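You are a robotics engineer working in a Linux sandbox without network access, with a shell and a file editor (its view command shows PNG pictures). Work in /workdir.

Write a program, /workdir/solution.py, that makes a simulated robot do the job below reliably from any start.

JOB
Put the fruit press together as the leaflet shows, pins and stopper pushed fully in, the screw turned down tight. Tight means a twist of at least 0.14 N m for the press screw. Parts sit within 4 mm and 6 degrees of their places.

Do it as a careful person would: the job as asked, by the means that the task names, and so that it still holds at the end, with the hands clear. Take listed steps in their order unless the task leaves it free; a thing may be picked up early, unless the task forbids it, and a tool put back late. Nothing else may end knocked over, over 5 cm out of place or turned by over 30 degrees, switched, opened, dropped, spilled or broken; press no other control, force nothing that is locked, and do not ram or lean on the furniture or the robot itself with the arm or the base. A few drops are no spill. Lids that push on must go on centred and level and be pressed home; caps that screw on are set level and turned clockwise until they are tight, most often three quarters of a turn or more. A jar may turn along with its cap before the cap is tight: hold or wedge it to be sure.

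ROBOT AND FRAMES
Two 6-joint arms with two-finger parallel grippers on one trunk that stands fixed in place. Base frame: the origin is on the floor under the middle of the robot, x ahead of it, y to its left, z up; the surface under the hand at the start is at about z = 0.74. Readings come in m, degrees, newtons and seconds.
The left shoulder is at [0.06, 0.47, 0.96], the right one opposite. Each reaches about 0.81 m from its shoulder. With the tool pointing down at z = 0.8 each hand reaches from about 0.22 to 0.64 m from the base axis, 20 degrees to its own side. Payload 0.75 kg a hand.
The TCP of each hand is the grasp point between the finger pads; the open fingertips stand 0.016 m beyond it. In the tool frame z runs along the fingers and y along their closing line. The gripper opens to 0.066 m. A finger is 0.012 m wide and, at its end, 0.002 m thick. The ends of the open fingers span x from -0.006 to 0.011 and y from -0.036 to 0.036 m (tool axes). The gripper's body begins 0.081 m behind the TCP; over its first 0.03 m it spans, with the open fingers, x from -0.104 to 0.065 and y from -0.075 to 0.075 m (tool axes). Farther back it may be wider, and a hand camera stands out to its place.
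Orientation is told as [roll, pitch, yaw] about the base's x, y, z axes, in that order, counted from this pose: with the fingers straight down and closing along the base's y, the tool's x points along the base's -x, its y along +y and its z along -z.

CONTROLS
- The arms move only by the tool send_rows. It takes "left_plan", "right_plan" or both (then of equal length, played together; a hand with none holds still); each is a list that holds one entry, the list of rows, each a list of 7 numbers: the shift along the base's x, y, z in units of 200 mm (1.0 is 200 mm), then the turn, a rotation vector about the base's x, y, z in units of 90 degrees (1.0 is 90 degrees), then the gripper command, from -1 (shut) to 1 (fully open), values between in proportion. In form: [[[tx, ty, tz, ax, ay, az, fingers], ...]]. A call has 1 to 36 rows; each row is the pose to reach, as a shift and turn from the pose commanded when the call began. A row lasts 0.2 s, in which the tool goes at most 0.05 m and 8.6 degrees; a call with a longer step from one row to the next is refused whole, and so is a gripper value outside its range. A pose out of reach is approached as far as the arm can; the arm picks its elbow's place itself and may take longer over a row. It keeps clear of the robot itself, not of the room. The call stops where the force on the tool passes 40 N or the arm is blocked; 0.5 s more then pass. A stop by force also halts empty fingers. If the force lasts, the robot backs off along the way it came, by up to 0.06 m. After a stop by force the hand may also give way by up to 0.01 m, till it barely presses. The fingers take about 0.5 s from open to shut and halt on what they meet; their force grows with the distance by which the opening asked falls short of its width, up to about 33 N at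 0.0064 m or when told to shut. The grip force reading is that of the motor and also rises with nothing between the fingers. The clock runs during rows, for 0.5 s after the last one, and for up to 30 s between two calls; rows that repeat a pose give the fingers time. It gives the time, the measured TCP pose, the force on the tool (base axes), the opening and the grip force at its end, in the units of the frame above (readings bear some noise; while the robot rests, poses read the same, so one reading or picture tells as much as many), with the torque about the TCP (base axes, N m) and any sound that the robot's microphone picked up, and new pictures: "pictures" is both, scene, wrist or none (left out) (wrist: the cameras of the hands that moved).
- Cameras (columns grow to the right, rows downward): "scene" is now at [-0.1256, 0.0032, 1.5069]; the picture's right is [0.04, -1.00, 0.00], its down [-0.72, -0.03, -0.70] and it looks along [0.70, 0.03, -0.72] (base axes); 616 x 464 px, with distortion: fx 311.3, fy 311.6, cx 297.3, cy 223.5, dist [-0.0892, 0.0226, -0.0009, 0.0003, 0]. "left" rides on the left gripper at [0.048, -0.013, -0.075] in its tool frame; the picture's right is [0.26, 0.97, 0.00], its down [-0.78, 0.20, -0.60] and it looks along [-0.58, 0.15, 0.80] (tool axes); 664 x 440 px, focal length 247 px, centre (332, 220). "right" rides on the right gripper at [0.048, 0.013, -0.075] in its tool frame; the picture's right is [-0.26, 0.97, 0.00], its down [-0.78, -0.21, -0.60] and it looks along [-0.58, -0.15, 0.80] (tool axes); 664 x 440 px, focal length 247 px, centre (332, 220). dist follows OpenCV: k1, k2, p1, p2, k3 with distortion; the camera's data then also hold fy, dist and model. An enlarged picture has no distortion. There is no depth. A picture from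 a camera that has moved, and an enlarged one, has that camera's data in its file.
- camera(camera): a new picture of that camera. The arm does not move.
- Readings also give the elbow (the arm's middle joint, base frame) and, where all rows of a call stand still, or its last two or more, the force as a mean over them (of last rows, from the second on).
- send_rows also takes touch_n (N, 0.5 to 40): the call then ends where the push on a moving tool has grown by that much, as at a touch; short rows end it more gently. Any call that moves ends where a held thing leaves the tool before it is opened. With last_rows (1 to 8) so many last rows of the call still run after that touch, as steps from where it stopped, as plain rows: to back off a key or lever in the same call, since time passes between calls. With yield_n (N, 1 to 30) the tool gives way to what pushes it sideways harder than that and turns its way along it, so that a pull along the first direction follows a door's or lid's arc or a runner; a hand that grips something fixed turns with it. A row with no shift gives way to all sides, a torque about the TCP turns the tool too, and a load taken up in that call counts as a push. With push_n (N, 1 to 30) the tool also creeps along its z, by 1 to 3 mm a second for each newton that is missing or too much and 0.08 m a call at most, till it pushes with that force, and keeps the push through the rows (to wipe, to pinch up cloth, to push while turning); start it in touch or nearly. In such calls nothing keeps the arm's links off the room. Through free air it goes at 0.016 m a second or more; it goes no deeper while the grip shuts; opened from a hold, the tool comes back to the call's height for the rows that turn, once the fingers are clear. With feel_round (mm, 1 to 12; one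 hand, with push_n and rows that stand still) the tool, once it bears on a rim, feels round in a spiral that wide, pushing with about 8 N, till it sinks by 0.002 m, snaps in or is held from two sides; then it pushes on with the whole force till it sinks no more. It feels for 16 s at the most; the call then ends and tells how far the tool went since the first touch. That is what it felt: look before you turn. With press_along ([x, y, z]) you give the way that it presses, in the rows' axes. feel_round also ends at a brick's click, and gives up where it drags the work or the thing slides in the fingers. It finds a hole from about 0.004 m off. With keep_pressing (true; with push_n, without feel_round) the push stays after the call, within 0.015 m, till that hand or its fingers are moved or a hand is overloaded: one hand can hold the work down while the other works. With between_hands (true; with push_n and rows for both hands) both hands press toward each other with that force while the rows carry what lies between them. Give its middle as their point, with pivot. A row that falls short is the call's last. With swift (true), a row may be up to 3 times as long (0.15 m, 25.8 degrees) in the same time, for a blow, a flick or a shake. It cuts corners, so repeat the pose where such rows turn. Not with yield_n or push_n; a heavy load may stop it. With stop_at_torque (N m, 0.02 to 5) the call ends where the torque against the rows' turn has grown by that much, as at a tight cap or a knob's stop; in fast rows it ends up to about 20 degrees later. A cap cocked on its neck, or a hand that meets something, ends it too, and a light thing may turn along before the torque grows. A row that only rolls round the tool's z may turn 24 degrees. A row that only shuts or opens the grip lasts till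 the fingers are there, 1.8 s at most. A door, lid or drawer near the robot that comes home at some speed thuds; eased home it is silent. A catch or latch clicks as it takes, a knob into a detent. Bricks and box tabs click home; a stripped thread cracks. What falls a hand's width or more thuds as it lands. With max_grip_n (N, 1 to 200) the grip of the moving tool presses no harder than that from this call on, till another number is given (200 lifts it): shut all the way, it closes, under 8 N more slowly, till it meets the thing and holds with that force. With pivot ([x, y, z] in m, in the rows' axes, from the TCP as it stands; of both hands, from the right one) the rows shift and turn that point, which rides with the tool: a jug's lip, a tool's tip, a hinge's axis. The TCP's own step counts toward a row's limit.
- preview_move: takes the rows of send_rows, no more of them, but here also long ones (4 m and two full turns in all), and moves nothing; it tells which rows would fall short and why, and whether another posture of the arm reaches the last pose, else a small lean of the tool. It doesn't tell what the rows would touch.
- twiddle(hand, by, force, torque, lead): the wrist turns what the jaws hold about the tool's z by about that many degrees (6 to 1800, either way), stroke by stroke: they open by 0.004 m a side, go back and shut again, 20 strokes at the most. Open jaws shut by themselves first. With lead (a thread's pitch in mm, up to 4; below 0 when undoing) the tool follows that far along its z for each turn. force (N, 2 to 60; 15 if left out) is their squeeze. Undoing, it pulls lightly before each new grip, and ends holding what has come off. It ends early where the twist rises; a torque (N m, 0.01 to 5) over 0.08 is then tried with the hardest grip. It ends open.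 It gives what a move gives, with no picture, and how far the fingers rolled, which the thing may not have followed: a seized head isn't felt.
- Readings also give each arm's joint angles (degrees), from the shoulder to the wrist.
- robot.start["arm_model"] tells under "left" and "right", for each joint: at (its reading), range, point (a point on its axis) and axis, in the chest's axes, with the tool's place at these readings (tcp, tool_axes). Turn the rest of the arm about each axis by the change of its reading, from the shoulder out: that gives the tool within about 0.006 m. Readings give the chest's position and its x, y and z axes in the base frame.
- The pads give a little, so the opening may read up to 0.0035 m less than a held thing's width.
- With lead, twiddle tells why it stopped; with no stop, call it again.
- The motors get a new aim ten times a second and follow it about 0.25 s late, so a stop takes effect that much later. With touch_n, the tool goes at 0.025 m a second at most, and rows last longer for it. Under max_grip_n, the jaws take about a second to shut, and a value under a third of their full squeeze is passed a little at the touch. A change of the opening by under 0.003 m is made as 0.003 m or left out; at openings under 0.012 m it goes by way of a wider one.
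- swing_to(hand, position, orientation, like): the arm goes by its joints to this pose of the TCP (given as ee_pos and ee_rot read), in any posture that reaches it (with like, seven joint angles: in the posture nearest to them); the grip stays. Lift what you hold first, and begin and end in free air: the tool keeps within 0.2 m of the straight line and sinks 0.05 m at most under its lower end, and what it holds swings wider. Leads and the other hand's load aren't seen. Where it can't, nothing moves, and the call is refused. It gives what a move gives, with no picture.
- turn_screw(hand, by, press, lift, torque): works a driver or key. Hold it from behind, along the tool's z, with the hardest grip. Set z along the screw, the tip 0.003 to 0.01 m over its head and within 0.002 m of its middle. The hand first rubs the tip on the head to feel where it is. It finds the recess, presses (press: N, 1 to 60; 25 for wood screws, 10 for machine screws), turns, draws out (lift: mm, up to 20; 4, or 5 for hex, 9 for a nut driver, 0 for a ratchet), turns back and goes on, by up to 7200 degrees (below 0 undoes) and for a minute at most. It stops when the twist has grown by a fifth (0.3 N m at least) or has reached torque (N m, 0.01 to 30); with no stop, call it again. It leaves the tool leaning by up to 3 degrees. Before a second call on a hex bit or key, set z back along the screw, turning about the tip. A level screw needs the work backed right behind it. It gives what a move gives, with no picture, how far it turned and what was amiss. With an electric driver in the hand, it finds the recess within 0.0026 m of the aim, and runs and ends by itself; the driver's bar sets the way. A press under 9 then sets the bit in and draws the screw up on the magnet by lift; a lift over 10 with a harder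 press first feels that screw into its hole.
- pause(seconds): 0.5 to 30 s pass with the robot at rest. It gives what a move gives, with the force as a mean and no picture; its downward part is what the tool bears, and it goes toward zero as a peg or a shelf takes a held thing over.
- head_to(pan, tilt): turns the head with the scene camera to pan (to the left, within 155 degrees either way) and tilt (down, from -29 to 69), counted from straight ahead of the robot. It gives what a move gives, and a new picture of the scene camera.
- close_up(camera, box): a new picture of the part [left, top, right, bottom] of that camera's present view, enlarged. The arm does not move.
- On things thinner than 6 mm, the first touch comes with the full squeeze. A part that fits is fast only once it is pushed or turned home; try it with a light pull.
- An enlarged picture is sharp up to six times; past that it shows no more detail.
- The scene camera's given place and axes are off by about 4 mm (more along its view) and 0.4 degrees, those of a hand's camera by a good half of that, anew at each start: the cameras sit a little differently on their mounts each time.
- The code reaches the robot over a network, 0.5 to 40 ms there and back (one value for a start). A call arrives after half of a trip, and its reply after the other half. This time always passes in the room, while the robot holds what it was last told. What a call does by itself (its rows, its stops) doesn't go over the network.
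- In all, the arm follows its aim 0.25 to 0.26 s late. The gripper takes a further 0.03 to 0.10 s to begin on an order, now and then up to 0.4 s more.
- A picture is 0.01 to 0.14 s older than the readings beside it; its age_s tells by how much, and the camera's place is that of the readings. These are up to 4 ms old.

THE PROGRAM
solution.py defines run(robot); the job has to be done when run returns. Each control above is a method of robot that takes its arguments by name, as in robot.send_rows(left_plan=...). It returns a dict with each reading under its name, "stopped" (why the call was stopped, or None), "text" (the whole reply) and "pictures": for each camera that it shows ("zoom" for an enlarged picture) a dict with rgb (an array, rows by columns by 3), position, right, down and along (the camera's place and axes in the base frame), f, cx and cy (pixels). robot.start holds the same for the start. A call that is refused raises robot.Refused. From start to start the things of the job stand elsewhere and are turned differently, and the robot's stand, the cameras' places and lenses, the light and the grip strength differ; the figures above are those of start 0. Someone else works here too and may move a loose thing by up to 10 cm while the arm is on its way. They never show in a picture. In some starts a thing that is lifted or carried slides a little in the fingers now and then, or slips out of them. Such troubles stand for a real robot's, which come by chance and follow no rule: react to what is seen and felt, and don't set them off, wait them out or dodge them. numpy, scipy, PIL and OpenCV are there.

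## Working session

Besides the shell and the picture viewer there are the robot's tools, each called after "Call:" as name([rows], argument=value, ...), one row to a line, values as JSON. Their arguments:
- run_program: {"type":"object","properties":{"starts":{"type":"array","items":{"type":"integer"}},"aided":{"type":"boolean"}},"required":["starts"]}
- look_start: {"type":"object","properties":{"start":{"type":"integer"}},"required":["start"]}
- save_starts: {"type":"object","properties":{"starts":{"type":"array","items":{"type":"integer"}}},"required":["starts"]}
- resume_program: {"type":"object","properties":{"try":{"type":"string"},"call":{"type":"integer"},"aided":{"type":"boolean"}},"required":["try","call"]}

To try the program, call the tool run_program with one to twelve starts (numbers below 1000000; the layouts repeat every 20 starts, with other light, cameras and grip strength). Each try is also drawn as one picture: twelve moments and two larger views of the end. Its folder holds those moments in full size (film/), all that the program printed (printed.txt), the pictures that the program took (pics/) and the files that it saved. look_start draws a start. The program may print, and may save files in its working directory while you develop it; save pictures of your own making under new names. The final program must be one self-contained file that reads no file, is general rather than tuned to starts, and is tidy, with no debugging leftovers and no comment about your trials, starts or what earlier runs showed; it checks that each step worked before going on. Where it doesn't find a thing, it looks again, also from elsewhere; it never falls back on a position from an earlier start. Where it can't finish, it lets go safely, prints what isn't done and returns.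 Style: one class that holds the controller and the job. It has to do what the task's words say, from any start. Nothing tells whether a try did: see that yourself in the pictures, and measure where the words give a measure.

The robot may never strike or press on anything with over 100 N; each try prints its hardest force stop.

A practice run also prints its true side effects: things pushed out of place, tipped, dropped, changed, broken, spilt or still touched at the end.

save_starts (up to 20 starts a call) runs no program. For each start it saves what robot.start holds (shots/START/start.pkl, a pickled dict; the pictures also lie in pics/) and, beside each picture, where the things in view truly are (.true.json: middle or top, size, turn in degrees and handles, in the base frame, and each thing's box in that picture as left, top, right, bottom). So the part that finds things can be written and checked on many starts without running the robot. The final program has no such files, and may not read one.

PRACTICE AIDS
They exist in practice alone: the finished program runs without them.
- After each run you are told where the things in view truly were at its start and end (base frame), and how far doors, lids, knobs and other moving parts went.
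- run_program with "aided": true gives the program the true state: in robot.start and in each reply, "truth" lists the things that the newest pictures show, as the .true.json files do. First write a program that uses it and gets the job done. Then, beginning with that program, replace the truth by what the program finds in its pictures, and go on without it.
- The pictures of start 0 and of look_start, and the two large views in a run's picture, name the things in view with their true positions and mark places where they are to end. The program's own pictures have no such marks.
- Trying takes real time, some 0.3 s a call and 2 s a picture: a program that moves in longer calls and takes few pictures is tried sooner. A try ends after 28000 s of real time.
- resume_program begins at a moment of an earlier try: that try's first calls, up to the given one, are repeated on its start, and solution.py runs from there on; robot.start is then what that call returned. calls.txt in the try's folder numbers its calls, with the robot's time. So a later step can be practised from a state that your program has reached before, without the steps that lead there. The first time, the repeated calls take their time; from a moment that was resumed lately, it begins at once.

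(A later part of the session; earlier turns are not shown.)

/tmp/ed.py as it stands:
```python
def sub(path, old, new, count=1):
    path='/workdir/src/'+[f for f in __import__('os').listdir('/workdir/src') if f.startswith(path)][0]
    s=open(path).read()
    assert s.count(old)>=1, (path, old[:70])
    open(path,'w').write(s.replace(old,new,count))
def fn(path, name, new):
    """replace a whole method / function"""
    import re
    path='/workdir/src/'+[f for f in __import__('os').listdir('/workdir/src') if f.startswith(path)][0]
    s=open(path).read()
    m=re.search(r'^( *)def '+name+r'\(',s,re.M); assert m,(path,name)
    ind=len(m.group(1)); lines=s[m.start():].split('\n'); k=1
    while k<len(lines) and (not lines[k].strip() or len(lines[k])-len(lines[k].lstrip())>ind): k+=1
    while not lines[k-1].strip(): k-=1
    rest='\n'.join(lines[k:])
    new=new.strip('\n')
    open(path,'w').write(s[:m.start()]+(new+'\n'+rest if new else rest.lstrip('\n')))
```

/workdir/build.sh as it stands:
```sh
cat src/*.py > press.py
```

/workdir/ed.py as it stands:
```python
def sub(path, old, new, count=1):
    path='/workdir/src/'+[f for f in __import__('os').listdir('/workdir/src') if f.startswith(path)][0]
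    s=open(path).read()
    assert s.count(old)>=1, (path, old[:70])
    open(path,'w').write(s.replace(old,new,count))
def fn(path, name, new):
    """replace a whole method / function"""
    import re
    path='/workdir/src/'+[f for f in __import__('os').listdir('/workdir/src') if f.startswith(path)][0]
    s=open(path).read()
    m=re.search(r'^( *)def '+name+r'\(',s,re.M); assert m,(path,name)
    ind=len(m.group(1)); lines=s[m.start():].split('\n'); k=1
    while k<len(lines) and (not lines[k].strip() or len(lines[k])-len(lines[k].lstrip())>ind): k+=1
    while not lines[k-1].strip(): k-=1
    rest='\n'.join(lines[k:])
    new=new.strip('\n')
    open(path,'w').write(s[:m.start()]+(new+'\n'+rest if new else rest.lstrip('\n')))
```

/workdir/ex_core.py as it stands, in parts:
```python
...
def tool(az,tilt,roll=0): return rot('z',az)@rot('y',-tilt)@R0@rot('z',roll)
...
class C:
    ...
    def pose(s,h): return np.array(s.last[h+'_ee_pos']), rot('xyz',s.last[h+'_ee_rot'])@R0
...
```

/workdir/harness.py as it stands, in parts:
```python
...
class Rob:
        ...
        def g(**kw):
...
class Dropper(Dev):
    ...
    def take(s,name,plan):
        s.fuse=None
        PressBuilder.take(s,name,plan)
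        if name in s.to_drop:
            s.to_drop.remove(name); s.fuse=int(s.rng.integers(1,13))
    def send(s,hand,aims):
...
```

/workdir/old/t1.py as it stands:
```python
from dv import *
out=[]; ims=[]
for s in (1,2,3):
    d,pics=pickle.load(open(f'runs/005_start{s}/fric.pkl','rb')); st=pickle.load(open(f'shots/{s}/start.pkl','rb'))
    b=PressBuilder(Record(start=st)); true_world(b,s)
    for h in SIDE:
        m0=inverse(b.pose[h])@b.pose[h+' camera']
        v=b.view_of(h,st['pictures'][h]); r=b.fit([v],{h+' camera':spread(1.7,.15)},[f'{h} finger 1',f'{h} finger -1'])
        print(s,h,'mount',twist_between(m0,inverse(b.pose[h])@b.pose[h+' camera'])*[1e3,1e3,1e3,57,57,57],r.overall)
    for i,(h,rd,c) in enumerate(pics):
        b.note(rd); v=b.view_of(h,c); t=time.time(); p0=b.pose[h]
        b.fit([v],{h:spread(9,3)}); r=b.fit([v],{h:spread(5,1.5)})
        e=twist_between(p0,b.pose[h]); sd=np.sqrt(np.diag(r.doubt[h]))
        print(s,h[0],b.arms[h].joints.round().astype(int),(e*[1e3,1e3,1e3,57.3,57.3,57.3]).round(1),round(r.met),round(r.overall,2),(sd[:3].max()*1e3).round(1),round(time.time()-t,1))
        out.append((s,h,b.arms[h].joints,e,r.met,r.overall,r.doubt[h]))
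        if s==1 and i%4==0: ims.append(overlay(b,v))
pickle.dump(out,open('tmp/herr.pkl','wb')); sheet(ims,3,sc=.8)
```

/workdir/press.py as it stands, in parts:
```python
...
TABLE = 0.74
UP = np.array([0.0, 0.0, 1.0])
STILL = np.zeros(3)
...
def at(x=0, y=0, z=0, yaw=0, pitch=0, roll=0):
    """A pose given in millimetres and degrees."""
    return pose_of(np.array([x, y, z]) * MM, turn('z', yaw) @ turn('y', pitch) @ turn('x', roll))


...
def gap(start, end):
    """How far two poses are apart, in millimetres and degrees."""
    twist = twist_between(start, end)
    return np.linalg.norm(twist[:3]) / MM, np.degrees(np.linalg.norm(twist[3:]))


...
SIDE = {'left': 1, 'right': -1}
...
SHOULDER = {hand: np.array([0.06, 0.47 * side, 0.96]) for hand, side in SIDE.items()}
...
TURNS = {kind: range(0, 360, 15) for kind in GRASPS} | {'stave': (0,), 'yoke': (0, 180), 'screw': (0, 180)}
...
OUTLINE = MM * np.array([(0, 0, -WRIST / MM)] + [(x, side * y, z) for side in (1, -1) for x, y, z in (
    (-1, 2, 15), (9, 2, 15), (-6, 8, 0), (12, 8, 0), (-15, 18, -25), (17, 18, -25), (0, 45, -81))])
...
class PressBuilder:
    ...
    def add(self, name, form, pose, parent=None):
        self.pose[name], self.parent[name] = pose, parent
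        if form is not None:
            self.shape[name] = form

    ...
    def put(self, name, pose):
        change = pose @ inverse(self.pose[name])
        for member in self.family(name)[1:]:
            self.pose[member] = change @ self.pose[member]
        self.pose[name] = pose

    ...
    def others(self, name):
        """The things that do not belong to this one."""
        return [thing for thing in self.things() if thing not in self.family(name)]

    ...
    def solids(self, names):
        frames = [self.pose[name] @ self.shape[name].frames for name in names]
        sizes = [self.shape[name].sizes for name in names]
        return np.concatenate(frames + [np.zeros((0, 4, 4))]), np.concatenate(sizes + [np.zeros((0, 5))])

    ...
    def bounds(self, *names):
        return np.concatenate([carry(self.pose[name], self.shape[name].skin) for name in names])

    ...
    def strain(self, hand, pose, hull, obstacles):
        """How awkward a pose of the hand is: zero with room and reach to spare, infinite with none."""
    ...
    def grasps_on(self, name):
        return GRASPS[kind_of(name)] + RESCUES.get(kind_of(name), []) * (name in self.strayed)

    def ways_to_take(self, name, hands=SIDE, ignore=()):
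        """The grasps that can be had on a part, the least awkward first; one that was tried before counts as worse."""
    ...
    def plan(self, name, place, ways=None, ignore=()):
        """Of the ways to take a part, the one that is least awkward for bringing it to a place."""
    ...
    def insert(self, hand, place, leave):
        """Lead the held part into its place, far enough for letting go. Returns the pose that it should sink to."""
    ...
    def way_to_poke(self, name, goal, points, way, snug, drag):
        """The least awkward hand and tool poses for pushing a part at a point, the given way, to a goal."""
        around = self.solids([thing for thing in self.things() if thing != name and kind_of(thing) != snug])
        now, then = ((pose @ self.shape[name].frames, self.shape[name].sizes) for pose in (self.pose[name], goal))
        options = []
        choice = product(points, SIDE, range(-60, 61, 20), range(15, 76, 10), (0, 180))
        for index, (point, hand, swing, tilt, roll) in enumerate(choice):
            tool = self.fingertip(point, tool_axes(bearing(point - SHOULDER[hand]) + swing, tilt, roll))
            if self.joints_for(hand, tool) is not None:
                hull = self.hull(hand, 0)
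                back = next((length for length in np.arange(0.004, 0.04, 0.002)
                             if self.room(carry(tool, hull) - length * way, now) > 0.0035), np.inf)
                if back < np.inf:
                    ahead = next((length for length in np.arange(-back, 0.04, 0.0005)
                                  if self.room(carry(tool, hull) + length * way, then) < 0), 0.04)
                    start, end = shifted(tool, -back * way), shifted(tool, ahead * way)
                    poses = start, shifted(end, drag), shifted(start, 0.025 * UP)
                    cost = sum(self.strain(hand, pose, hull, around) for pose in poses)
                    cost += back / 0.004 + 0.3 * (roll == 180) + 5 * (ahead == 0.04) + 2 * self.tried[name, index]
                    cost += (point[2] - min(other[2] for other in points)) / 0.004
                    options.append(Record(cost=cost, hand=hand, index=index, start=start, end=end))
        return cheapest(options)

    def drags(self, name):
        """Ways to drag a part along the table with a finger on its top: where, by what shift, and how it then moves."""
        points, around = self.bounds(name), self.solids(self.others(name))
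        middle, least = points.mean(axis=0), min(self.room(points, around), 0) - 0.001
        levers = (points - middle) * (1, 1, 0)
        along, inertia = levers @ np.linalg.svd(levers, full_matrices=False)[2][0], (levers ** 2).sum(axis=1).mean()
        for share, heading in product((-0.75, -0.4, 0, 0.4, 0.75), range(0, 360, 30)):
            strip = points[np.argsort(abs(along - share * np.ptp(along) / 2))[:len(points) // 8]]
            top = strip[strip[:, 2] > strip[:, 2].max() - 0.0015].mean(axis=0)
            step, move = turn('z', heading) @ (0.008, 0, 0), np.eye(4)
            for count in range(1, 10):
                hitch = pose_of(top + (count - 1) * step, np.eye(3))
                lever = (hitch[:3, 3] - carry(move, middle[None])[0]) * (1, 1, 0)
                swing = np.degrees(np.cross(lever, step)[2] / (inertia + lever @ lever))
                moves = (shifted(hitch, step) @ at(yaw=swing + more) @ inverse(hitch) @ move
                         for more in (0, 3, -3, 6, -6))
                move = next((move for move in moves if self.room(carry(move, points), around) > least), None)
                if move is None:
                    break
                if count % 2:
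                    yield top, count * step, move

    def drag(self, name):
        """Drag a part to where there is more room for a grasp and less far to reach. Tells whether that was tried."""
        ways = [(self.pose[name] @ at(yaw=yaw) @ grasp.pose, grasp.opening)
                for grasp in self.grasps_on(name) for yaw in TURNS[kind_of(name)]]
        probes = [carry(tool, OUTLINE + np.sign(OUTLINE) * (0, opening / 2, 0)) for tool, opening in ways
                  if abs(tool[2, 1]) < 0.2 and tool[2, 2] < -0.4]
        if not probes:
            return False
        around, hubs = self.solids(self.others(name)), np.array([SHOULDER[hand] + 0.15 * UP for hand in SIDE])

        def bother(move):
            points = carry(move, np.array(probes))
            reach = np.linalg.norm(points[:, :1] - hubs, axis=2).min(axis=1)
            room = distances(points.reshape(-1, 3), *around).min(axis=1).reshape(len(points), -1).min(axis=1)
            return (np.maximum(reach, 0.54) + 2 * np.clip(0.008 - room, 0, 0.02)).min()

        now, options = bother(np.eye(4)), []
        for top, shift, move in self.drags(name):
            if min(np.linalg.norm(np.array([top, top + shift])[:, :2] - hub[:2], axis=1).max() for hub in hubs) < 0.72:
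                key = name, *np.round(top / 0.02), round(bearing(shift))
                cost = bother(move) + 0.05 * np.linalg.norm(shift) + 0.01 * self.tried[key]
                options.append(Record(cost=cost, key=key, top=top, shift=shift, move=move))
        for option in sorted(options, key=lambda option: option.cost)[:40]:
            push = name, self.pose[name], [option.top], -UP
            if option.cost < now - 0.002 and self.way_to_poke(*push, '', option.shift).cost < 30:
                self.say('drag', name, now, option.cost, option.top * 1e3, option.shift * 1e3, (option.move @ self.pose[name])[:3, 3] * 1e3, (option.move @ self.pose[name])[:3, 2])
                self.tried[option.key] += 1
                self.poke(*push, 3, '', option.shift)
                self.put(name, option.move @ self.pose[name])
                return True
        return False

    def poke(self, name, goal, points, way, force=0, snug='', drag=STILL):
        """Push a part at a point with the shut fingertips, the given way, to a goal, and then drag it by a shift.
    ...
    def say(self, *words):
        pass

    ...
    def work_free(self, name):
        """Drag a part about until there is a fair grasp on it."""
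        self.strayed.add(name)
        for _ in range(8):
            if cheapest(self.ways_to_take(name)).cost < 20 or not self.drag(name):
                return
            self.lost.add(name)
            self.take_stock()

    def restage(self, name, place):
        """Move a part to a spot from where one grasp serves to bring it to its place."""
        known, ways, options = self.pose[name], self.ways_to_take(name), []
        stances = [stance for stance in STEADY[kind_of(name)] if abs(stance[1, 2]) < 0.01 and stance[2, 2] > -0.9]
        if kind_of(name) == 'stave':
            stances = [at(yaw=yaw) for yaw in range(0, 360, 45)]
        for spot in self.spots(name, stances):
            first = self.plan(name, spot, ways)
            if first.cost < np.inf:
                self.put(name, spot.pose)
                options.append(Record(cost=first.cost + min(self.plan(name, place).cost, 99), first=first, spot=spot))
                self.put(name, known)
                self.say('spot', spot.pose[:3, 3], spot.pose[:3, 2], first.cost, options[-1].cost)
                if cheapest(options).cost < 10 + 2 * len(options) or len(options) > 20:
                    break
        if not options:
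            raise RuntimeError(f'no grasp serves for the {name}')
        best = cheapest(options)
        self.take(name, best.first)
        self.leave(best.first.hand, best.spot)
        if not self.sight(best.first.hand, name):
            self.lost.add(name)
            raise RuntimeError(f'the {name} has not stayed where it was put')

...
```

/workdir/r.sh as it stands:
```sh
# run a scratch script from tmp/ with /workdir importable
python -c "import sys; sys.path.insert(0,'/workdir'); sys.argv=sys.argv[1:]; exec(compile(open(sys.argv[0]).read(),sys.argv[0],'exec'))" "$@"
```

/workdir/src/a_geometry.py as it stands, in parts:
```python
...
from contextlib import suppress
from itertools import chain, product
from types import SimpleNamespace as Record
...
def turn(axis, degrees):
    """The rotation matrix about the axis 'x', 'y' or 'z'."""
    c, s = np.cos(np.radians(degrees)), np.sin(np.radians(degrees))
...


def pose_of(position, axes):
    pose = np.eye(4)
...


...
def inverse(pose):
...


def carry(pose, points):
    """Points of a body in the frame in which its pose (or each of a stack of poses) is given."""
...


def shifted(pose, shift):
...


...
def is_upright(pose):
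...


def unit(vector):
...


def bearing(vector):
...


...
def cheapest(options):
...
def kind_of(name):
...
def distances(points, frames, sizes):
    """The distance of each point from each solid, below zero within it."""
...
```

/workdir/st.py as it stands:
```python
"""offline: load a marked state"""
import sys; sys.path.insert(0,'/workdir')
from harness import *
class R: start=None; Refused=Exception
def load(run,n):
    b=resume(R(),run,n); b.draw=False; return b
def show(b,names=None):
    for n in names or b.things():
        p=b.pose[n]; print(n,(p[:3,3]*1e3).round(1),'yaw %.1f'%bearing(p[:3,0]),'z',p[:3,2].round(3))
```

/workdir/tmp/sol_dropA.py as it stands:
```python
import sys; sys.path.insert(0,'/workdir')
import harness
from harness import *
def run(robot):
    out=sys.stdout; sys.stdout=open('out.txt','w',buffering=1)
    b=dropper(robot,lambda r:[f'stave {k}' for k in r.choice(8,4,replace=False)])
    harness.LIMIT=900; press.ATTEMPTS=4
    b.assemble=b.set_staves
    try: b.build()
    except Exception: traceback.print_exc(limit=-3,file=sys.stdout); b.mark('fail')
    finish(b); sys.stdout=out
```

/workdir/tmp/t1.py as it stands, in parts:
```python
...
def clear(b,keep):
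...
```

View /workdir/tmp/m.png

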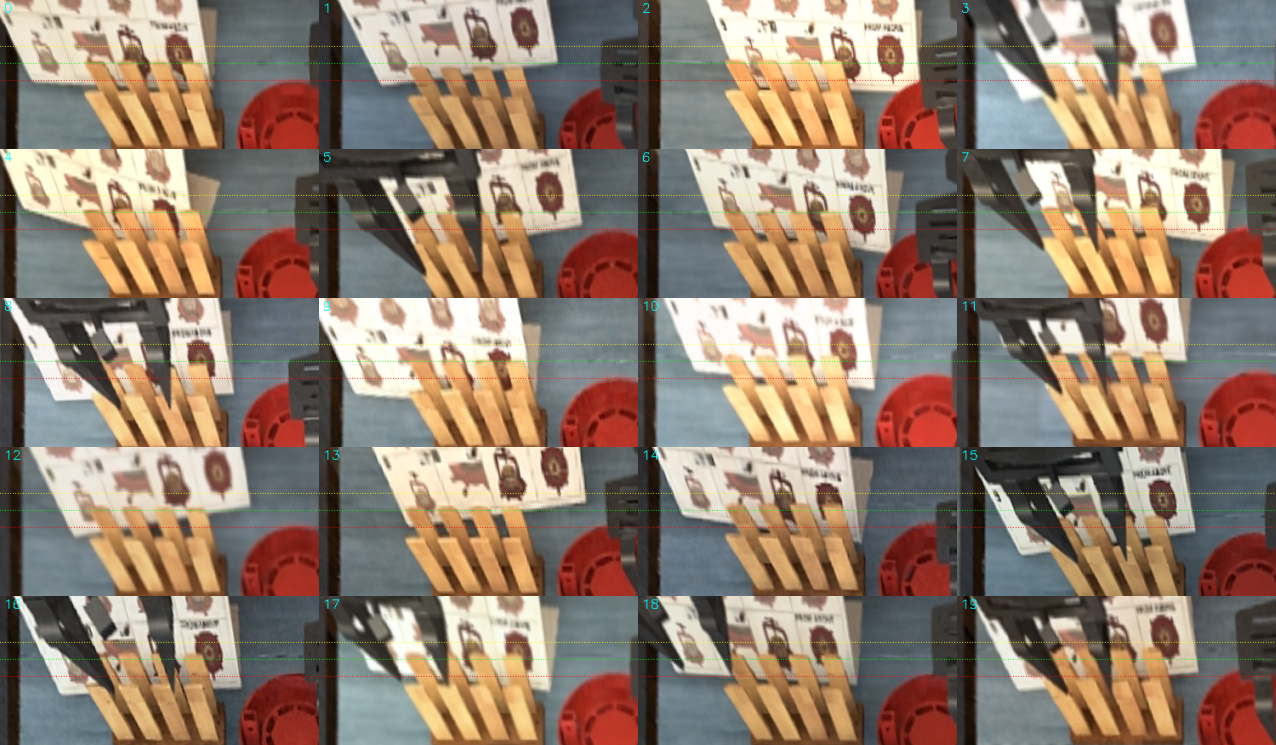

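```bash
cd /workdir && cat > tmp/e1.py <<'EOF'
from ed import *
fn('f','drags','''    def drags(self, name):
        """Ways to drag a part along the table with a finger on its top.

        Each is the finger's place and shift, how the part moves, and how it could then move on toward the robot.
        """
        points, around = self.bounds(name), self.solids(self.others(name))
        middle, least = points.mean(axis=0), np.minimum(distances(points, *around).min(axis=0), 0) - 0.001
        levers = (points - middle) * (1, 1, 0)
        along, inertia = levers @ np.linalg.svd(levers, full_matrices=False)[2][0], (levers ** 2).sum(axis=1).mean()

        def is_clear(move):
            return (distances(carry(move, points[::3]), *around) > least).all()

        for share, heading in product((-0.75, -0.4, 0, 0.4, 0.75), range(0, 360, 30)):
            strip = points[np.argsort(abs(along - share * np.ptp(along) / 2))[:len(points) // 8]]
            top = strip[strip[:, 2] > strip[:, 2].max() - 0.0015].mean(axis=0)
            step, move = turn('z', heading) @ (0.008, 0, 0), np.eye(4)
            for count in range(1, 32):
                hitch = pose_of(top + (count - 1) * step, np.eye(3))
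                lever = (hitch[:3, 3] - carry(move, middle[None])[0]) * (1, 1, 0)
                swing = np.degrees(np.cross(lever, step)[2] / (inertia + lever @ lever))
                moves = (shifted(hitch, step) @ at(yaw=swing + more) @ inverse(hitch) @ move
                         for more in (0, 3, -3, 6, -6))
                move = next(filter(is_clear, moves), None)
                if move is None or min(np.linalg.norm((hitch[:3, 3] - SHOULDER[hand])[:2]) for hand in SIDE) > 0.72:
                    break
                if count in (1, 3, 6, 9, 13, 17, 21, 26, 31):
                    nearer = takewhile(is_clear, (at(-length) @ move for length in range(20, 130, 20)))
                    yield Record(top=top, shift=count * step, move=move, then=[move, *nearer][-1])
''')
fn('f','drag','''    def drag(self, name):
        """Drag a part to where there is more room for a grasp and less far to reach. Tells whether that was tried."""
        ways = [(self.pose[name] @ at(yaw=yaw) @ grasp.pose, grasp.opening)
                for grasp in self.grasps_on(name) for yaw in TURNS[kind_of(name)]]
        probes = [carry(tool, OUTLINE + np.sign(OUTLINE) * (0, opening / 2, 0)) for tool, opening in ways
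                  if abs(tool[2, 1]) < 0.2 and tool[2, 2] < -0.4]
        if not probes:
            return False
        around, hubs = self.solids(self.others(name)), np.array([SHOULDER[hand] + 0.15 * UP for hand in SIDE])

        def bother(move):
            points = carry(move, np.array(probes))
            reach = np.maximum(np.linalg.norm(points[:, :1] - hubs, axis=2).min(axis=1), 0.54)
            nearest = np.argsort(reach, kind='stable')[:16]
            room = distances(np.concatenate(points[nearest]), *around).reshape(len(nearest), -1).min(axis=1)
            return (reach[nearest] + 3 * np.clip(0.012 - room, 0, 0.03)).min()

        now, options = bother(np.eye(4)), list(self.drags(name))
        for option in options:
            option.key = name, *np.round(option.top / 0.02), round(bearing(option.shift))
            option.cost = min(bother(option.move), bother(option.then) + 0.015) + 0.01 * self.tried[option.key]
            option.cost += 0.04 * np.linalg.norm(option.shift) + 0.3 * max(option.shift[0], 0)
        for option in sorted(options, key=lambda option: option.cost)[:40]:
            push = name, self.pose[name], [option.top], -UP
            if option.cost < now - 0.002 and self.way_to_poke(*push, '', option.shift).cost < 30:
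                self.say('drag', name, now, option.cost, option.top * 1e3, option.shift * 1e3, (option.move @ self.pose[name])[:3, 3] * 1e3, (option.move @ self.pose[name])[:3, 2])
                self.tried[option.key] += 1
                self.poke(*push, 3, '', option.shift)
                self.put(name, option.move @ self.pose[name])
                return True
        return False
''')
sub('a','import chain, product','import chain, product, takewhile')
sub('f','''                    poses = start, shifted(end, drag), shifted(start, 0.025 * UP)
                    cost = sum(self.strain(hand, pose, hull, around) for pose in poses)
''','''                    cost = sum(self.strain(hand, shifted(start, rise * UP), hull, around) for rise in (0, 0.025))
                    cost += max(self.strain(hand, shifted(end, shift), hull, around)
                                for shift in np.linspace(drag, STILL, int(np.linalg.norm(drag) / 0.025) + 1))
''')
sub('g',"if kind_of(name) == 'stave':\n            stances","if kind_of(name) == 'stave' and is_upright(known):\n            stances")
EOF
sh r.sh tmp/e1.py; sh build.sh; sh r.sh tmp/t1.py
```

```text
stave 4 [0.71 0.45 0.74] [ 0.54 -0.84  0.02] take inf
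360 drag stave 4 0.646 0.627 [766.25 379.98 754.  ] [ 0. 24.  0.] [697.85 459.09 745.  ] [ 0.73 -0.68  0.02]
360   poke 3.566
   t 3
stave 4 [0.7  0.46 0.74] [ 0.73 -0.68  0.02] take 19.6
   to rack inf
stave 7 [0.68 0.27 0.75] [ 0.99 -0.02  0.13] take 7.4
   to rack inf
stave 5 [0.72 0.52 0.76] [-0.17  0.99 -0.02] take inf
   no drag
stave 3 [0.72 0.11 0.74] [-0.01  1.    0.03] take inf
287 drag stave 3 0.716 0.582 [706.89 224.18 754.34] [-41.57 -24.     0.  ] [742.61 119.45 744.21] [-0.63  0.78  0.03]
287   poke 2.432
   t 4
stave 3 [0.74 0.12 0.74] [-0.63  0.78  0.03] take 2.1
   to rack 2.1231710222067552
stave 6 [0.71 0.28 0.75] [-0.04  1.    0.  ] take inf
227 drag stave 6 0.697 0.548 [725.11 309.72 754.08] [  0. 208.   0.] [733.65 487.42 746.29] [-0.8  0.6  0. ]
227   poke 2.306
   t 6
stave 6 [0.73 0.49 0.75] [-0.8  0.6  0. ] take 1.6
   to rack 1.5603158535809492
stave 7 [0.69 0.19 0.77] [ 0.31 -0.95 -0.07] take 11.9
   to rack inf
```

```bash
cd /workdir && cat > tmp/e1.py <<'EOF'
from ed import *
sub('f','''            for count in range(1, 32):
''','''            for count in range(1, 32 if (top - middle) @ unit(step) > -0.012 else 7):
''')
EOF
sh r.sh tmp/e1.py; sh build.sh; cat > tmp/t2.py <<'EOF'
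from st import *
sys.path.insert(0,'tmp')
from t1 import clear
b=load('053_start83',287); clear(b,[]); n='stave 5'; print(b.pose[n].round(3)); b.strayed.add(n)
o=list(b.drags(n)); print(len(o), {tuple((x.top*1e3).round()) for x in o})
ways=[b.pose[n]@g.pose for g in b.grasps_on(n)]
print(sorted({round(abs(t[2,1]),2) for t in ways}))
EOF
sh r.sh tmp/t2.py
```

```text
[[ 0.74 -0.65 -0.17  0.72]
 [ 0.12 -0.12  0.98  0.52]
 [-0.66 -0.75 -0.01  0.76]
 [ 0.    0.    0.    1.  ]]
274 {(np.float64(722.0), np.float64(605.0), np.float64(772.0)), (np.float64(730.0), np.float64(536.0), np.float64(776.0)), (np.float64(723.0), np.float64(573.0), np.float64(776.0)), (np.float64(716.0), np.float64(617.0), np.float64(775.0)), (np.float64(727.0), np.float64(555.0), np.float64(776.0))}
[np.float64(0.66), np.float64(0.75)]
```

```bash
cd /workdir && cat > tmp/e1.py <<'EOF'
from ed import *
sub('f','''        ways = [(self.pose[name] @ at(yaw=yaw) @ grasp.pose, grasp.opening)
                for grasp in self.grasps_on(name) for yaw in TURNS[kind_of(name)]]
        probes = [carry(tool, OUTLINE + np.sign(OUTLINE) * (0, opening / 2, 0)) for tool, opening in ways
                  if abs(tool[2, 1]) < 0.2 and tool[2, 2] < -0.4]
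        if not probes:
            return False
''','''        ways = [(self.pose[name] @ at(yaw=yaw) @ grasp.pose, grasp.opening)
                for grasp in self.grasps_on(name) for yaw in TURNS[kind_of(name)]]
        slants = np.array([abs(tool[2, 1]) + max(tool[2, 2] + 0.4, 0) for tool, _ in ways])
        probes = np.array([carry(tool, OUTLINE + np.sign(OUTLINE) * (0, opening / 2, 0))
                           for tool, opening in ways])[slants < slants.min() + 0.1]
''')
sub('f','carry(move, np.array(probes))','carry(move, probes)')
sub('f','''        now, options = bother(np.eye(4)), list(self.drags(name))
''','''        options = [option for option in self.drags(name) if option.top[2] < TABLE + 0.05]
''')
sub('f','''            if option.cost < now - 0.002 and self.way_to_poke(*push, '', option.shift).cost < 30:
                self.say('drag', name, now, ''','''            if self.way_to_poke(*push, '', option.shift).cost < 30:
                self.say('drag', name, bother(np.eye(4)), ''')
sub('g','''        for _ in range(8):
            if cheapest(self.ways_to_take(name)).cost < 20 or not self.drag(name):''','''        for fair in range(15, 55, 5):
            if cheapest(self.ways_to_take(name)).cost < fair or not self.drag(name):''')
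EOF
sh r.sh tmp/e1.py; sh build.sh; sh r.sh tmp/t1.py; cat > tmp/t3.py <<'EOF'
from st import *
import time
b=load('053_start87',552)
slots=[s for s in b.slots() if all(gap(s.pose,p.pose)[0]>8 for p in b.done.values())]
class Stop(Exception): pass
def take(n,p): print('take',p.hand,p.cost); raise Stop
b.take=take
for n in ('stave 0',):
  for s in slots:
    t=time.time(); print(n,bearing(s.pose[:3,0]).round(),bearing(b.pose[n][:3,0]).round(),b.plan(n,s).cost)
    try: b.restage(n,s)
    except (Stop,RuntimeError) as e: print(repr(e),time.time()-t)
EOF
sh r.sh tmp/t3.py | cut -c1-110
```

```text
stave 4 [0.71 0.45 0.74] [ 0.54 -0.84  0.02] take inf
360 drag stave 4 0.646 0.627 [766.25 379.98 754.  ] [ 0. 24.  0.] [697.85 459.09 745.  ] [ 0.73 -0.68  0.02]
360   poke 3.566
   t 3
stave 4 [0.7  0.46 0.74] [ 0.73 -0.68  0.02] take 19.6
   to rack inf
stave 7 [0.68 0.27 0.75] [ 0.99 -0.02  0.13] take 7.4
   to rack inf
stave 5 [0.72 0.52 0.76] [-0.17  0.99 -0.02] take inf
287 drag stave 5 0.547 0.54 [726.53 554.63 775.98] [-8.  0.  0.] [714.14 516.17 757.53] [-0.09  1.   -0.02]
287   poke 1.0
   t 6
stave 5 [0.71 0.52 0.76] [-0.09  1.   -0.02] take inf
287 drag stave 5 0.54 0.54 [720.21 535.89 776.26] [-4.    6.93  0.  ] [709.63 523.27 757.53] [-0.06  1.   -0.02]
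287   poke 1.0
   t 7
stave 5 [0.71 0.52 0.76] [-0.06  1.   -0.02] take inf
287 drag stave 5 0.54 0.54 [716.21 542.82 776.26] [0. 8. 0.] [710.09 531.12 757.53] [-0.09  1.   -0.02]
287   poke 1.0
   t 9
stave 5 [0.71 0.53 0.76] [-0.09  1.   -0.02] take inf
287 drag stave 5 0.54 0.54 [716.21 550.82 776.26] [0. 8. 0.] [710.6  538.96 757.53] [-0.11  0.99 -0.02]
287   poke 1.0
   t 9
stave 5 [0.71 0.54 0.76] [-0.11  0.99 -0.02] take inf
287 drag stave 5 0.54 0.54 [716.21 558.82 776.26] [-4.    6.93  0.  ] [706.13 546.03 757.53] [-0.09  1.   -0.02]
287   poke 1.0
   t 9
stave 3 [0.72 0.11 0.74] [-0.01  1.    0.03] take inf
287 drag stave 3 0.716 0.582 [706.89 224.18 754.34] [-41.57 -24.     0.  ] [742.61 119.45 744.21] [-0.63  0.78  0.03]
287   poke 2.432
   t 3
stave 3 [0.74 0.12 0.74] [-0.63  0.78  0.03] take 2.1
   to rack 2.1231710222067552
stave 6 [0.71 0.28 0.75] [-0.04  1.    0.  ] take inf
227 drag stave 6 0.697 0.563 [723.59 347.32 754.21] [  0. 208.   0.] [756.15 498.46 746.29] [-0.73  0.69  0.  ]
227   poke 2.0
   t 5
stave 6 [0.76 0.5  0.75] [-0.73  0.69  0.  ] take 1.8
   to rack 1.7832069744807544
stave 7 [0.69 0.19 0.77] [ 0.31 -0.95 -0.07] take 11.9
   to rack inf
stave 0 -23.0 179.0 inf
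552 spot [0.61 0.43 0.74] [0. 0. 1.] 0.075 15.988
552 spot [0.61 0.43 0.74] [0. 0. 1.] 0.075 99.075
552 spot [0.61 0.31 0.74] [0. 0. 1.] 0.361 10.414
take left 0.36106110600676655
Stop() 1.6746201515197754
stave 0 -113.0 179.0 0.37852600368448686
552 spot [0.61 0.43 0.74] [0. 0. 1.] 0.075 0.452
take left 0.07454182663070585
Stop() 0.8033535480499268
stave 0 -158.0 179.0 0.32191636182347877
552 spot [0.61 0.43 0.74] [0. 0. 1.] 0.075 0.396
take left 0.07454182663070585
Stop() 1.006474494934082
```

```bash
cd /workdir && cat > tmp/e1.py <<'EOF'
from ed import *
sub('f','''            top = strip[strip[:, 2] > strip[:, 2].max() - 0.0015].mean(axis=0)
''','''            top = np.r_[strip[:, :2].mean(axis=0), strip[:, 2].max()]
''')
EOF
sh r.sh tmp/e1.py; sh build.sh; sh r.sh tmp/t1.py | grep -A3 "stave [346] \[.*inf" | cut -c1-150; sed -i 's/r.choice(8,4,replace=False)/4+r.choice(4,3,replace=False)/' tmp/sol_dropA.py; sed -i 's/s.rng.integers(1,13)/s.rng.integers(2,9)/' harness.py; cp tmp/sol_dropA.py solution.py
```

```text
stave 4 [0.71 0.45 0.74] [ 0.54 -0.84  0.02] take inf
360 drag stave 4 0.646 0.623 [724.88 434.1  753.31] [-12.   -20.78   0.  ] [698.09 426.43 745.  ] [ 0.74 -0.67  0.02]
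360   poke 1.5
   t 4
--
stave 3 [0.72 0.11 0.74] [-0.01  1.    0.03] take inf
287 drag stave 3 0.716 0.583 [714.34 219.95 754.88] [-41.57 -24.     0.  ] [741.25 113.57 744.21] [-0.62  0.78  0.03]
287   poke 3.013
   t 3
--
stave 6 [0.71 0.28 0.75] [-0.04  1.    0.  ] take inf
227 drag stave 6 0.697 0.563 [702.1  341.11 754.21] [  0. 208.   0.] [698.06 491.84 746.29] [0.12 0.99 0.  ]
227   poke 1.5
   t 7
stave 6 [0.7  0.49 0.75] [0.12 0.99 0.  ] take inf
227 drag stave 6 0.644 0.543 [697.72 511.73 754.08] [-72.   0.   0.] [612.5  496.86 746.29] [0.76 0.65 0.  ]
227   poke 1.5
   t 11
```

Call:
run_program(starts=[101,103,106])

```text
start 101: the program ran to its end; ended at 2563 s after 1378 calls; force stops 0; side effects: none; picture: runs/054_start101/film.png
truly, at the start (base frame, m): basket stave middle [0.6, 0.441, 0.801], turned -90.0 degrees; basket stave middle [0.6, 0.377, 0.801], turned -90.0 degrees; basket stave middle [0.6, 0.313, 0.801], turned -90.0 degrees; basket stave middle [0.6, 0.249, 0.801], turned -90.0 degrees; basket stave middle [0.66, 0.441, 0.801], turned -90.0 degrees; basket stave middle [0.66, 0.377, 0.801], turned -90.0 degrees; basket stave middle [0.66, 0.313, 0.801], turned -90.0 degrees; basket stave middle [0.66, 0.249, 0.801], turned -90.0 degrees; wide black hoop middle [0.403, 0.271, 0.753], turned -79.0 degrees; narrow bright hoop middle [0.389, 0.448, 0.748], turned -86.0 degrees; press plunger middle [0.443, -0.168, 0.807], turned -73.0 degrees; thrust cap middle [0.536, -0.295, 0.75], turned -85.0 degrees; press yoke middle [0.565, -0.385, 0.856], turned 0.0 degrees; yoke pin middle [0.601, -0.213, 0.761], turned -90.0 degrees; yoke pin middle [0.601, -0.255, 0.761], turned -90.0 degrees; spout stopper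 middle [0.601, -0.297, 0.761], turned -90.0 degrees
truly, at the end (base frame, m): basket stave middle [0.612, -0.015, 0.822], turned -158.0 degrees; basket stave middle [0.529, 0.074, 0.821], turned 67.0 degrees; basket stave middle [0.561, 0.107, 0.821], turned 23.0 degrees; basket stave middle [0.649, 0.076, 0.822], turned -68.0 degrees; basket stave middle [0.609, 0.106, 0.821], turned -22.0 degrees; basket stave middle [0.641, 0.026, 0.821], turned -113.0 degrees; basket stave middle [0.562, -0.006, 0.821], turned 156.0 degrees; basket stave middle [0.706, 0.213, 0.748], turned -46.0 degrees; wide black hoop middle [0.403, 0.271, 0.753], turned -79.0 degrees; narrow bright hoop middle [0.389, 0.448, 0.748], turned -86.0 degrees; press plunger middle [0.443, -0.168, 0.807], turned -73.0 degrees; thrust cap middle [0.536, -0.295, 0.75], turned -85.0 degrees; press yoke middle [0.565, -0.385, 0.856], turned 0.0 degrees; yoke pin middle [0.601, -0.213, 0.761], turned -90.0 degrees; yoke pin middle [0.601, -0.255, 0.761], turned -90.0 degrees; spout stopper middle [0.601, -0.297, 0.761], turned -90.0 degrees

start 103: the program ran to its end; ended at 1344 s after 493 calls; force stops 0; side effects: none; picture: runs/054_start103/film.png
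truly, at the start (base frame, m): basket stave middle [0.6, 0.441, 0.801], turned -90.0 degrees; basket stave middle [0.6, 0.377, 0.801], turned -90.0 degrees; basket stave middle [0.6, 0.313, 0.801], turned -90.0 degrees; basket stave middle [0.6, 0.249, 0.801], turned -90.0 degrees; basket stave middle [0.66, 0.441, 0.801], turned -90.0 degrees; basket stave middle [0.66, 0.377, 0.801], turned -90.0 degrees; basket stave middle [0.66, 0.313, 0.801], turned -90.0 degrees; basket stave middle [0.66, 0.249, 0.801], turned -90.0 degrees; wide black hoop middle [0.383, 0.272, 0.753], turned -95.0 degrees; narrow bright hoop middle [0.411, 0.489, 0.748], turned -72.0 degrees; press plunger middle [0.389, -0.122, 0.807], turned -84.0 degrees; thrust cap middle [0.433, -0.251, 0.75], turned -109.0 degrees; press yoke middle [0.565, -0.385, 0.856], turned 0.0 degrees; yoke pin middle [0.601, -0.213, 0.761], turned -90.0 degrees; yoke pin middle [0.601, -0.255, 0.761], turned -90.0 degrees; spout stopper middle [0.601, -0.297, 0.761], turned -90.0 degrees
truly, at the end (base frame, m): basket stave middle [0.529, 0.073, 0.821], turned 67.0 degrees; basket stave middle [0.608, 0.107, 0.821], turned -23.0 degrees; basket stave middle [0.642, 0.074, 0.821], turned -67.0 degrees; basket stave middle [0.561, 0.106, 0.821], turned 23.0 degrees; basket stave middle [0.684, 0.354, 0.763], turned 133.0 degrees; basket stave middle [0.721, 0.352, 0.747], turned -170.0 degrees; basket stave middle [0.752, 0.401, 0.757], turned 11.0 degrees; basket stave middle [0.608, -0.007, 0.821], turned -157.0 degrees; wide black hoop middle [0.383, 0.272, 0.753], turned -95.0 degrees; narrow bright hoop middle [0.411, 0.489, 0.748], turned -72.0 degrees; press plunger middle [0.389, -0.122, 0.807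], turned -84.0 degrees; thrust cap middle [0.433, -0.251, 0.75], turned -109.0 degrees; press yoke middle [0.565, -0.385, 0.856], turned 0.0 degrees; yoke pin middle [0.601, -0.213, 0.761], turned -90.0 degrees; yoke pin middle [0.601, -0.255, 0.761], turned -90.0 degrees; spout stopper middle [0.601, -0.297, 0.761], turned -90.0 degrees

start 106: the program ran to its end; ended at 1713 s after 872 calls; force stops 0; side effects: none; picture: runs/054_start106/film.png
truly, at the start (base frame, m): basket stave middle [0.6, 0.441, 0.801], turned -90.0 degrees; basket stave middle [0.6, 0.377, 0.801], turned -90.0 degrees; basket stave middle [0.6, 0.313, 0.801], turned -90.0 degrees; basket stave middle [0.6, 0.249, 0.801], turned -90.0 degrees; basket stave middle [0.66, 0.441, 0.801], turned -90.0 degrees; basket stave middle [0.66, 0.377, 0.801], turned -90.0 degrees; basket stave middle [0.66, 0.313, 0.801], turned -90.0 degrees; basket stave middle [0.66, 0.249, 0.801], turned -90.0 degrees; wide black hoop middle [0.453, 0.244, 0.753], turned -114.0 degrees; narrow bright hoop middle [0.405, 0.447, 0.748], turned -79.0 degrees; press plunger middle [0.402, -0.109, 0.807], turned -103.0 degrees; thrust cap middle [0.391, -0.292, 0.75], turned -67.0 degrees; press yoke middle [0.565, -0.385, 0.856], turned 0.0 degrees; yoke pin middle [0.601, -0.213, 0.761], turned -90.0 degrees; yoke pin middle [0.601, -0.255, 0.761], turned -90.0 degrees; spout stopper middle [0.601, -0.297, 0.761], turned -90.0 degrees
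truly, at the end (base frame, m): basket stave middle [0.642, 0.026, 0.821], turned -113.0 degrees; basket stave middle [0.528, 0.073, 0.821], turned 68.0 degrees; basket stave middle [0.609, -0.007, 0.821], turned -157.0 degrees; basket stave middle [0.641, 0.073, 0.821], turned -67.0 degrees; basket stave middle [0.609, 0.107, 0.821], turned -22.0 degrees; basket stave middle [0.561, -0.006, 0.821], turned 158.0 degrees; basket stave middle [0.562, 0.106, 0.821], turned 23.0 degrees; basket stave middle [0.53, 0.026, 0.821], turned 113.0 degrees; wide black hoop middle [0.453, 0.244, 0.753], turned -114.0 degrees; narrow bright hoop middle [0.405, 0.447, 0.748], turned -79.0 degrees; press plunger middle [0.402, -0.109, 0.807], turned -103.0 degrees; thrust cap middle [0.391, -0.292, 0.75], turned -67.0 degrees; press yoke middle [0.565, -0.385, 0.856], turned 0.0 degrees; yoke pin middle [0.601, -0.213, 0.761], turned -90.0 degrees; yoke pin middle [0.601, -0.255, 0.761], turned -90.0 degrees; spout stopper middle [0.601, -0.297, 0.761], turned -90.0 degrees
```

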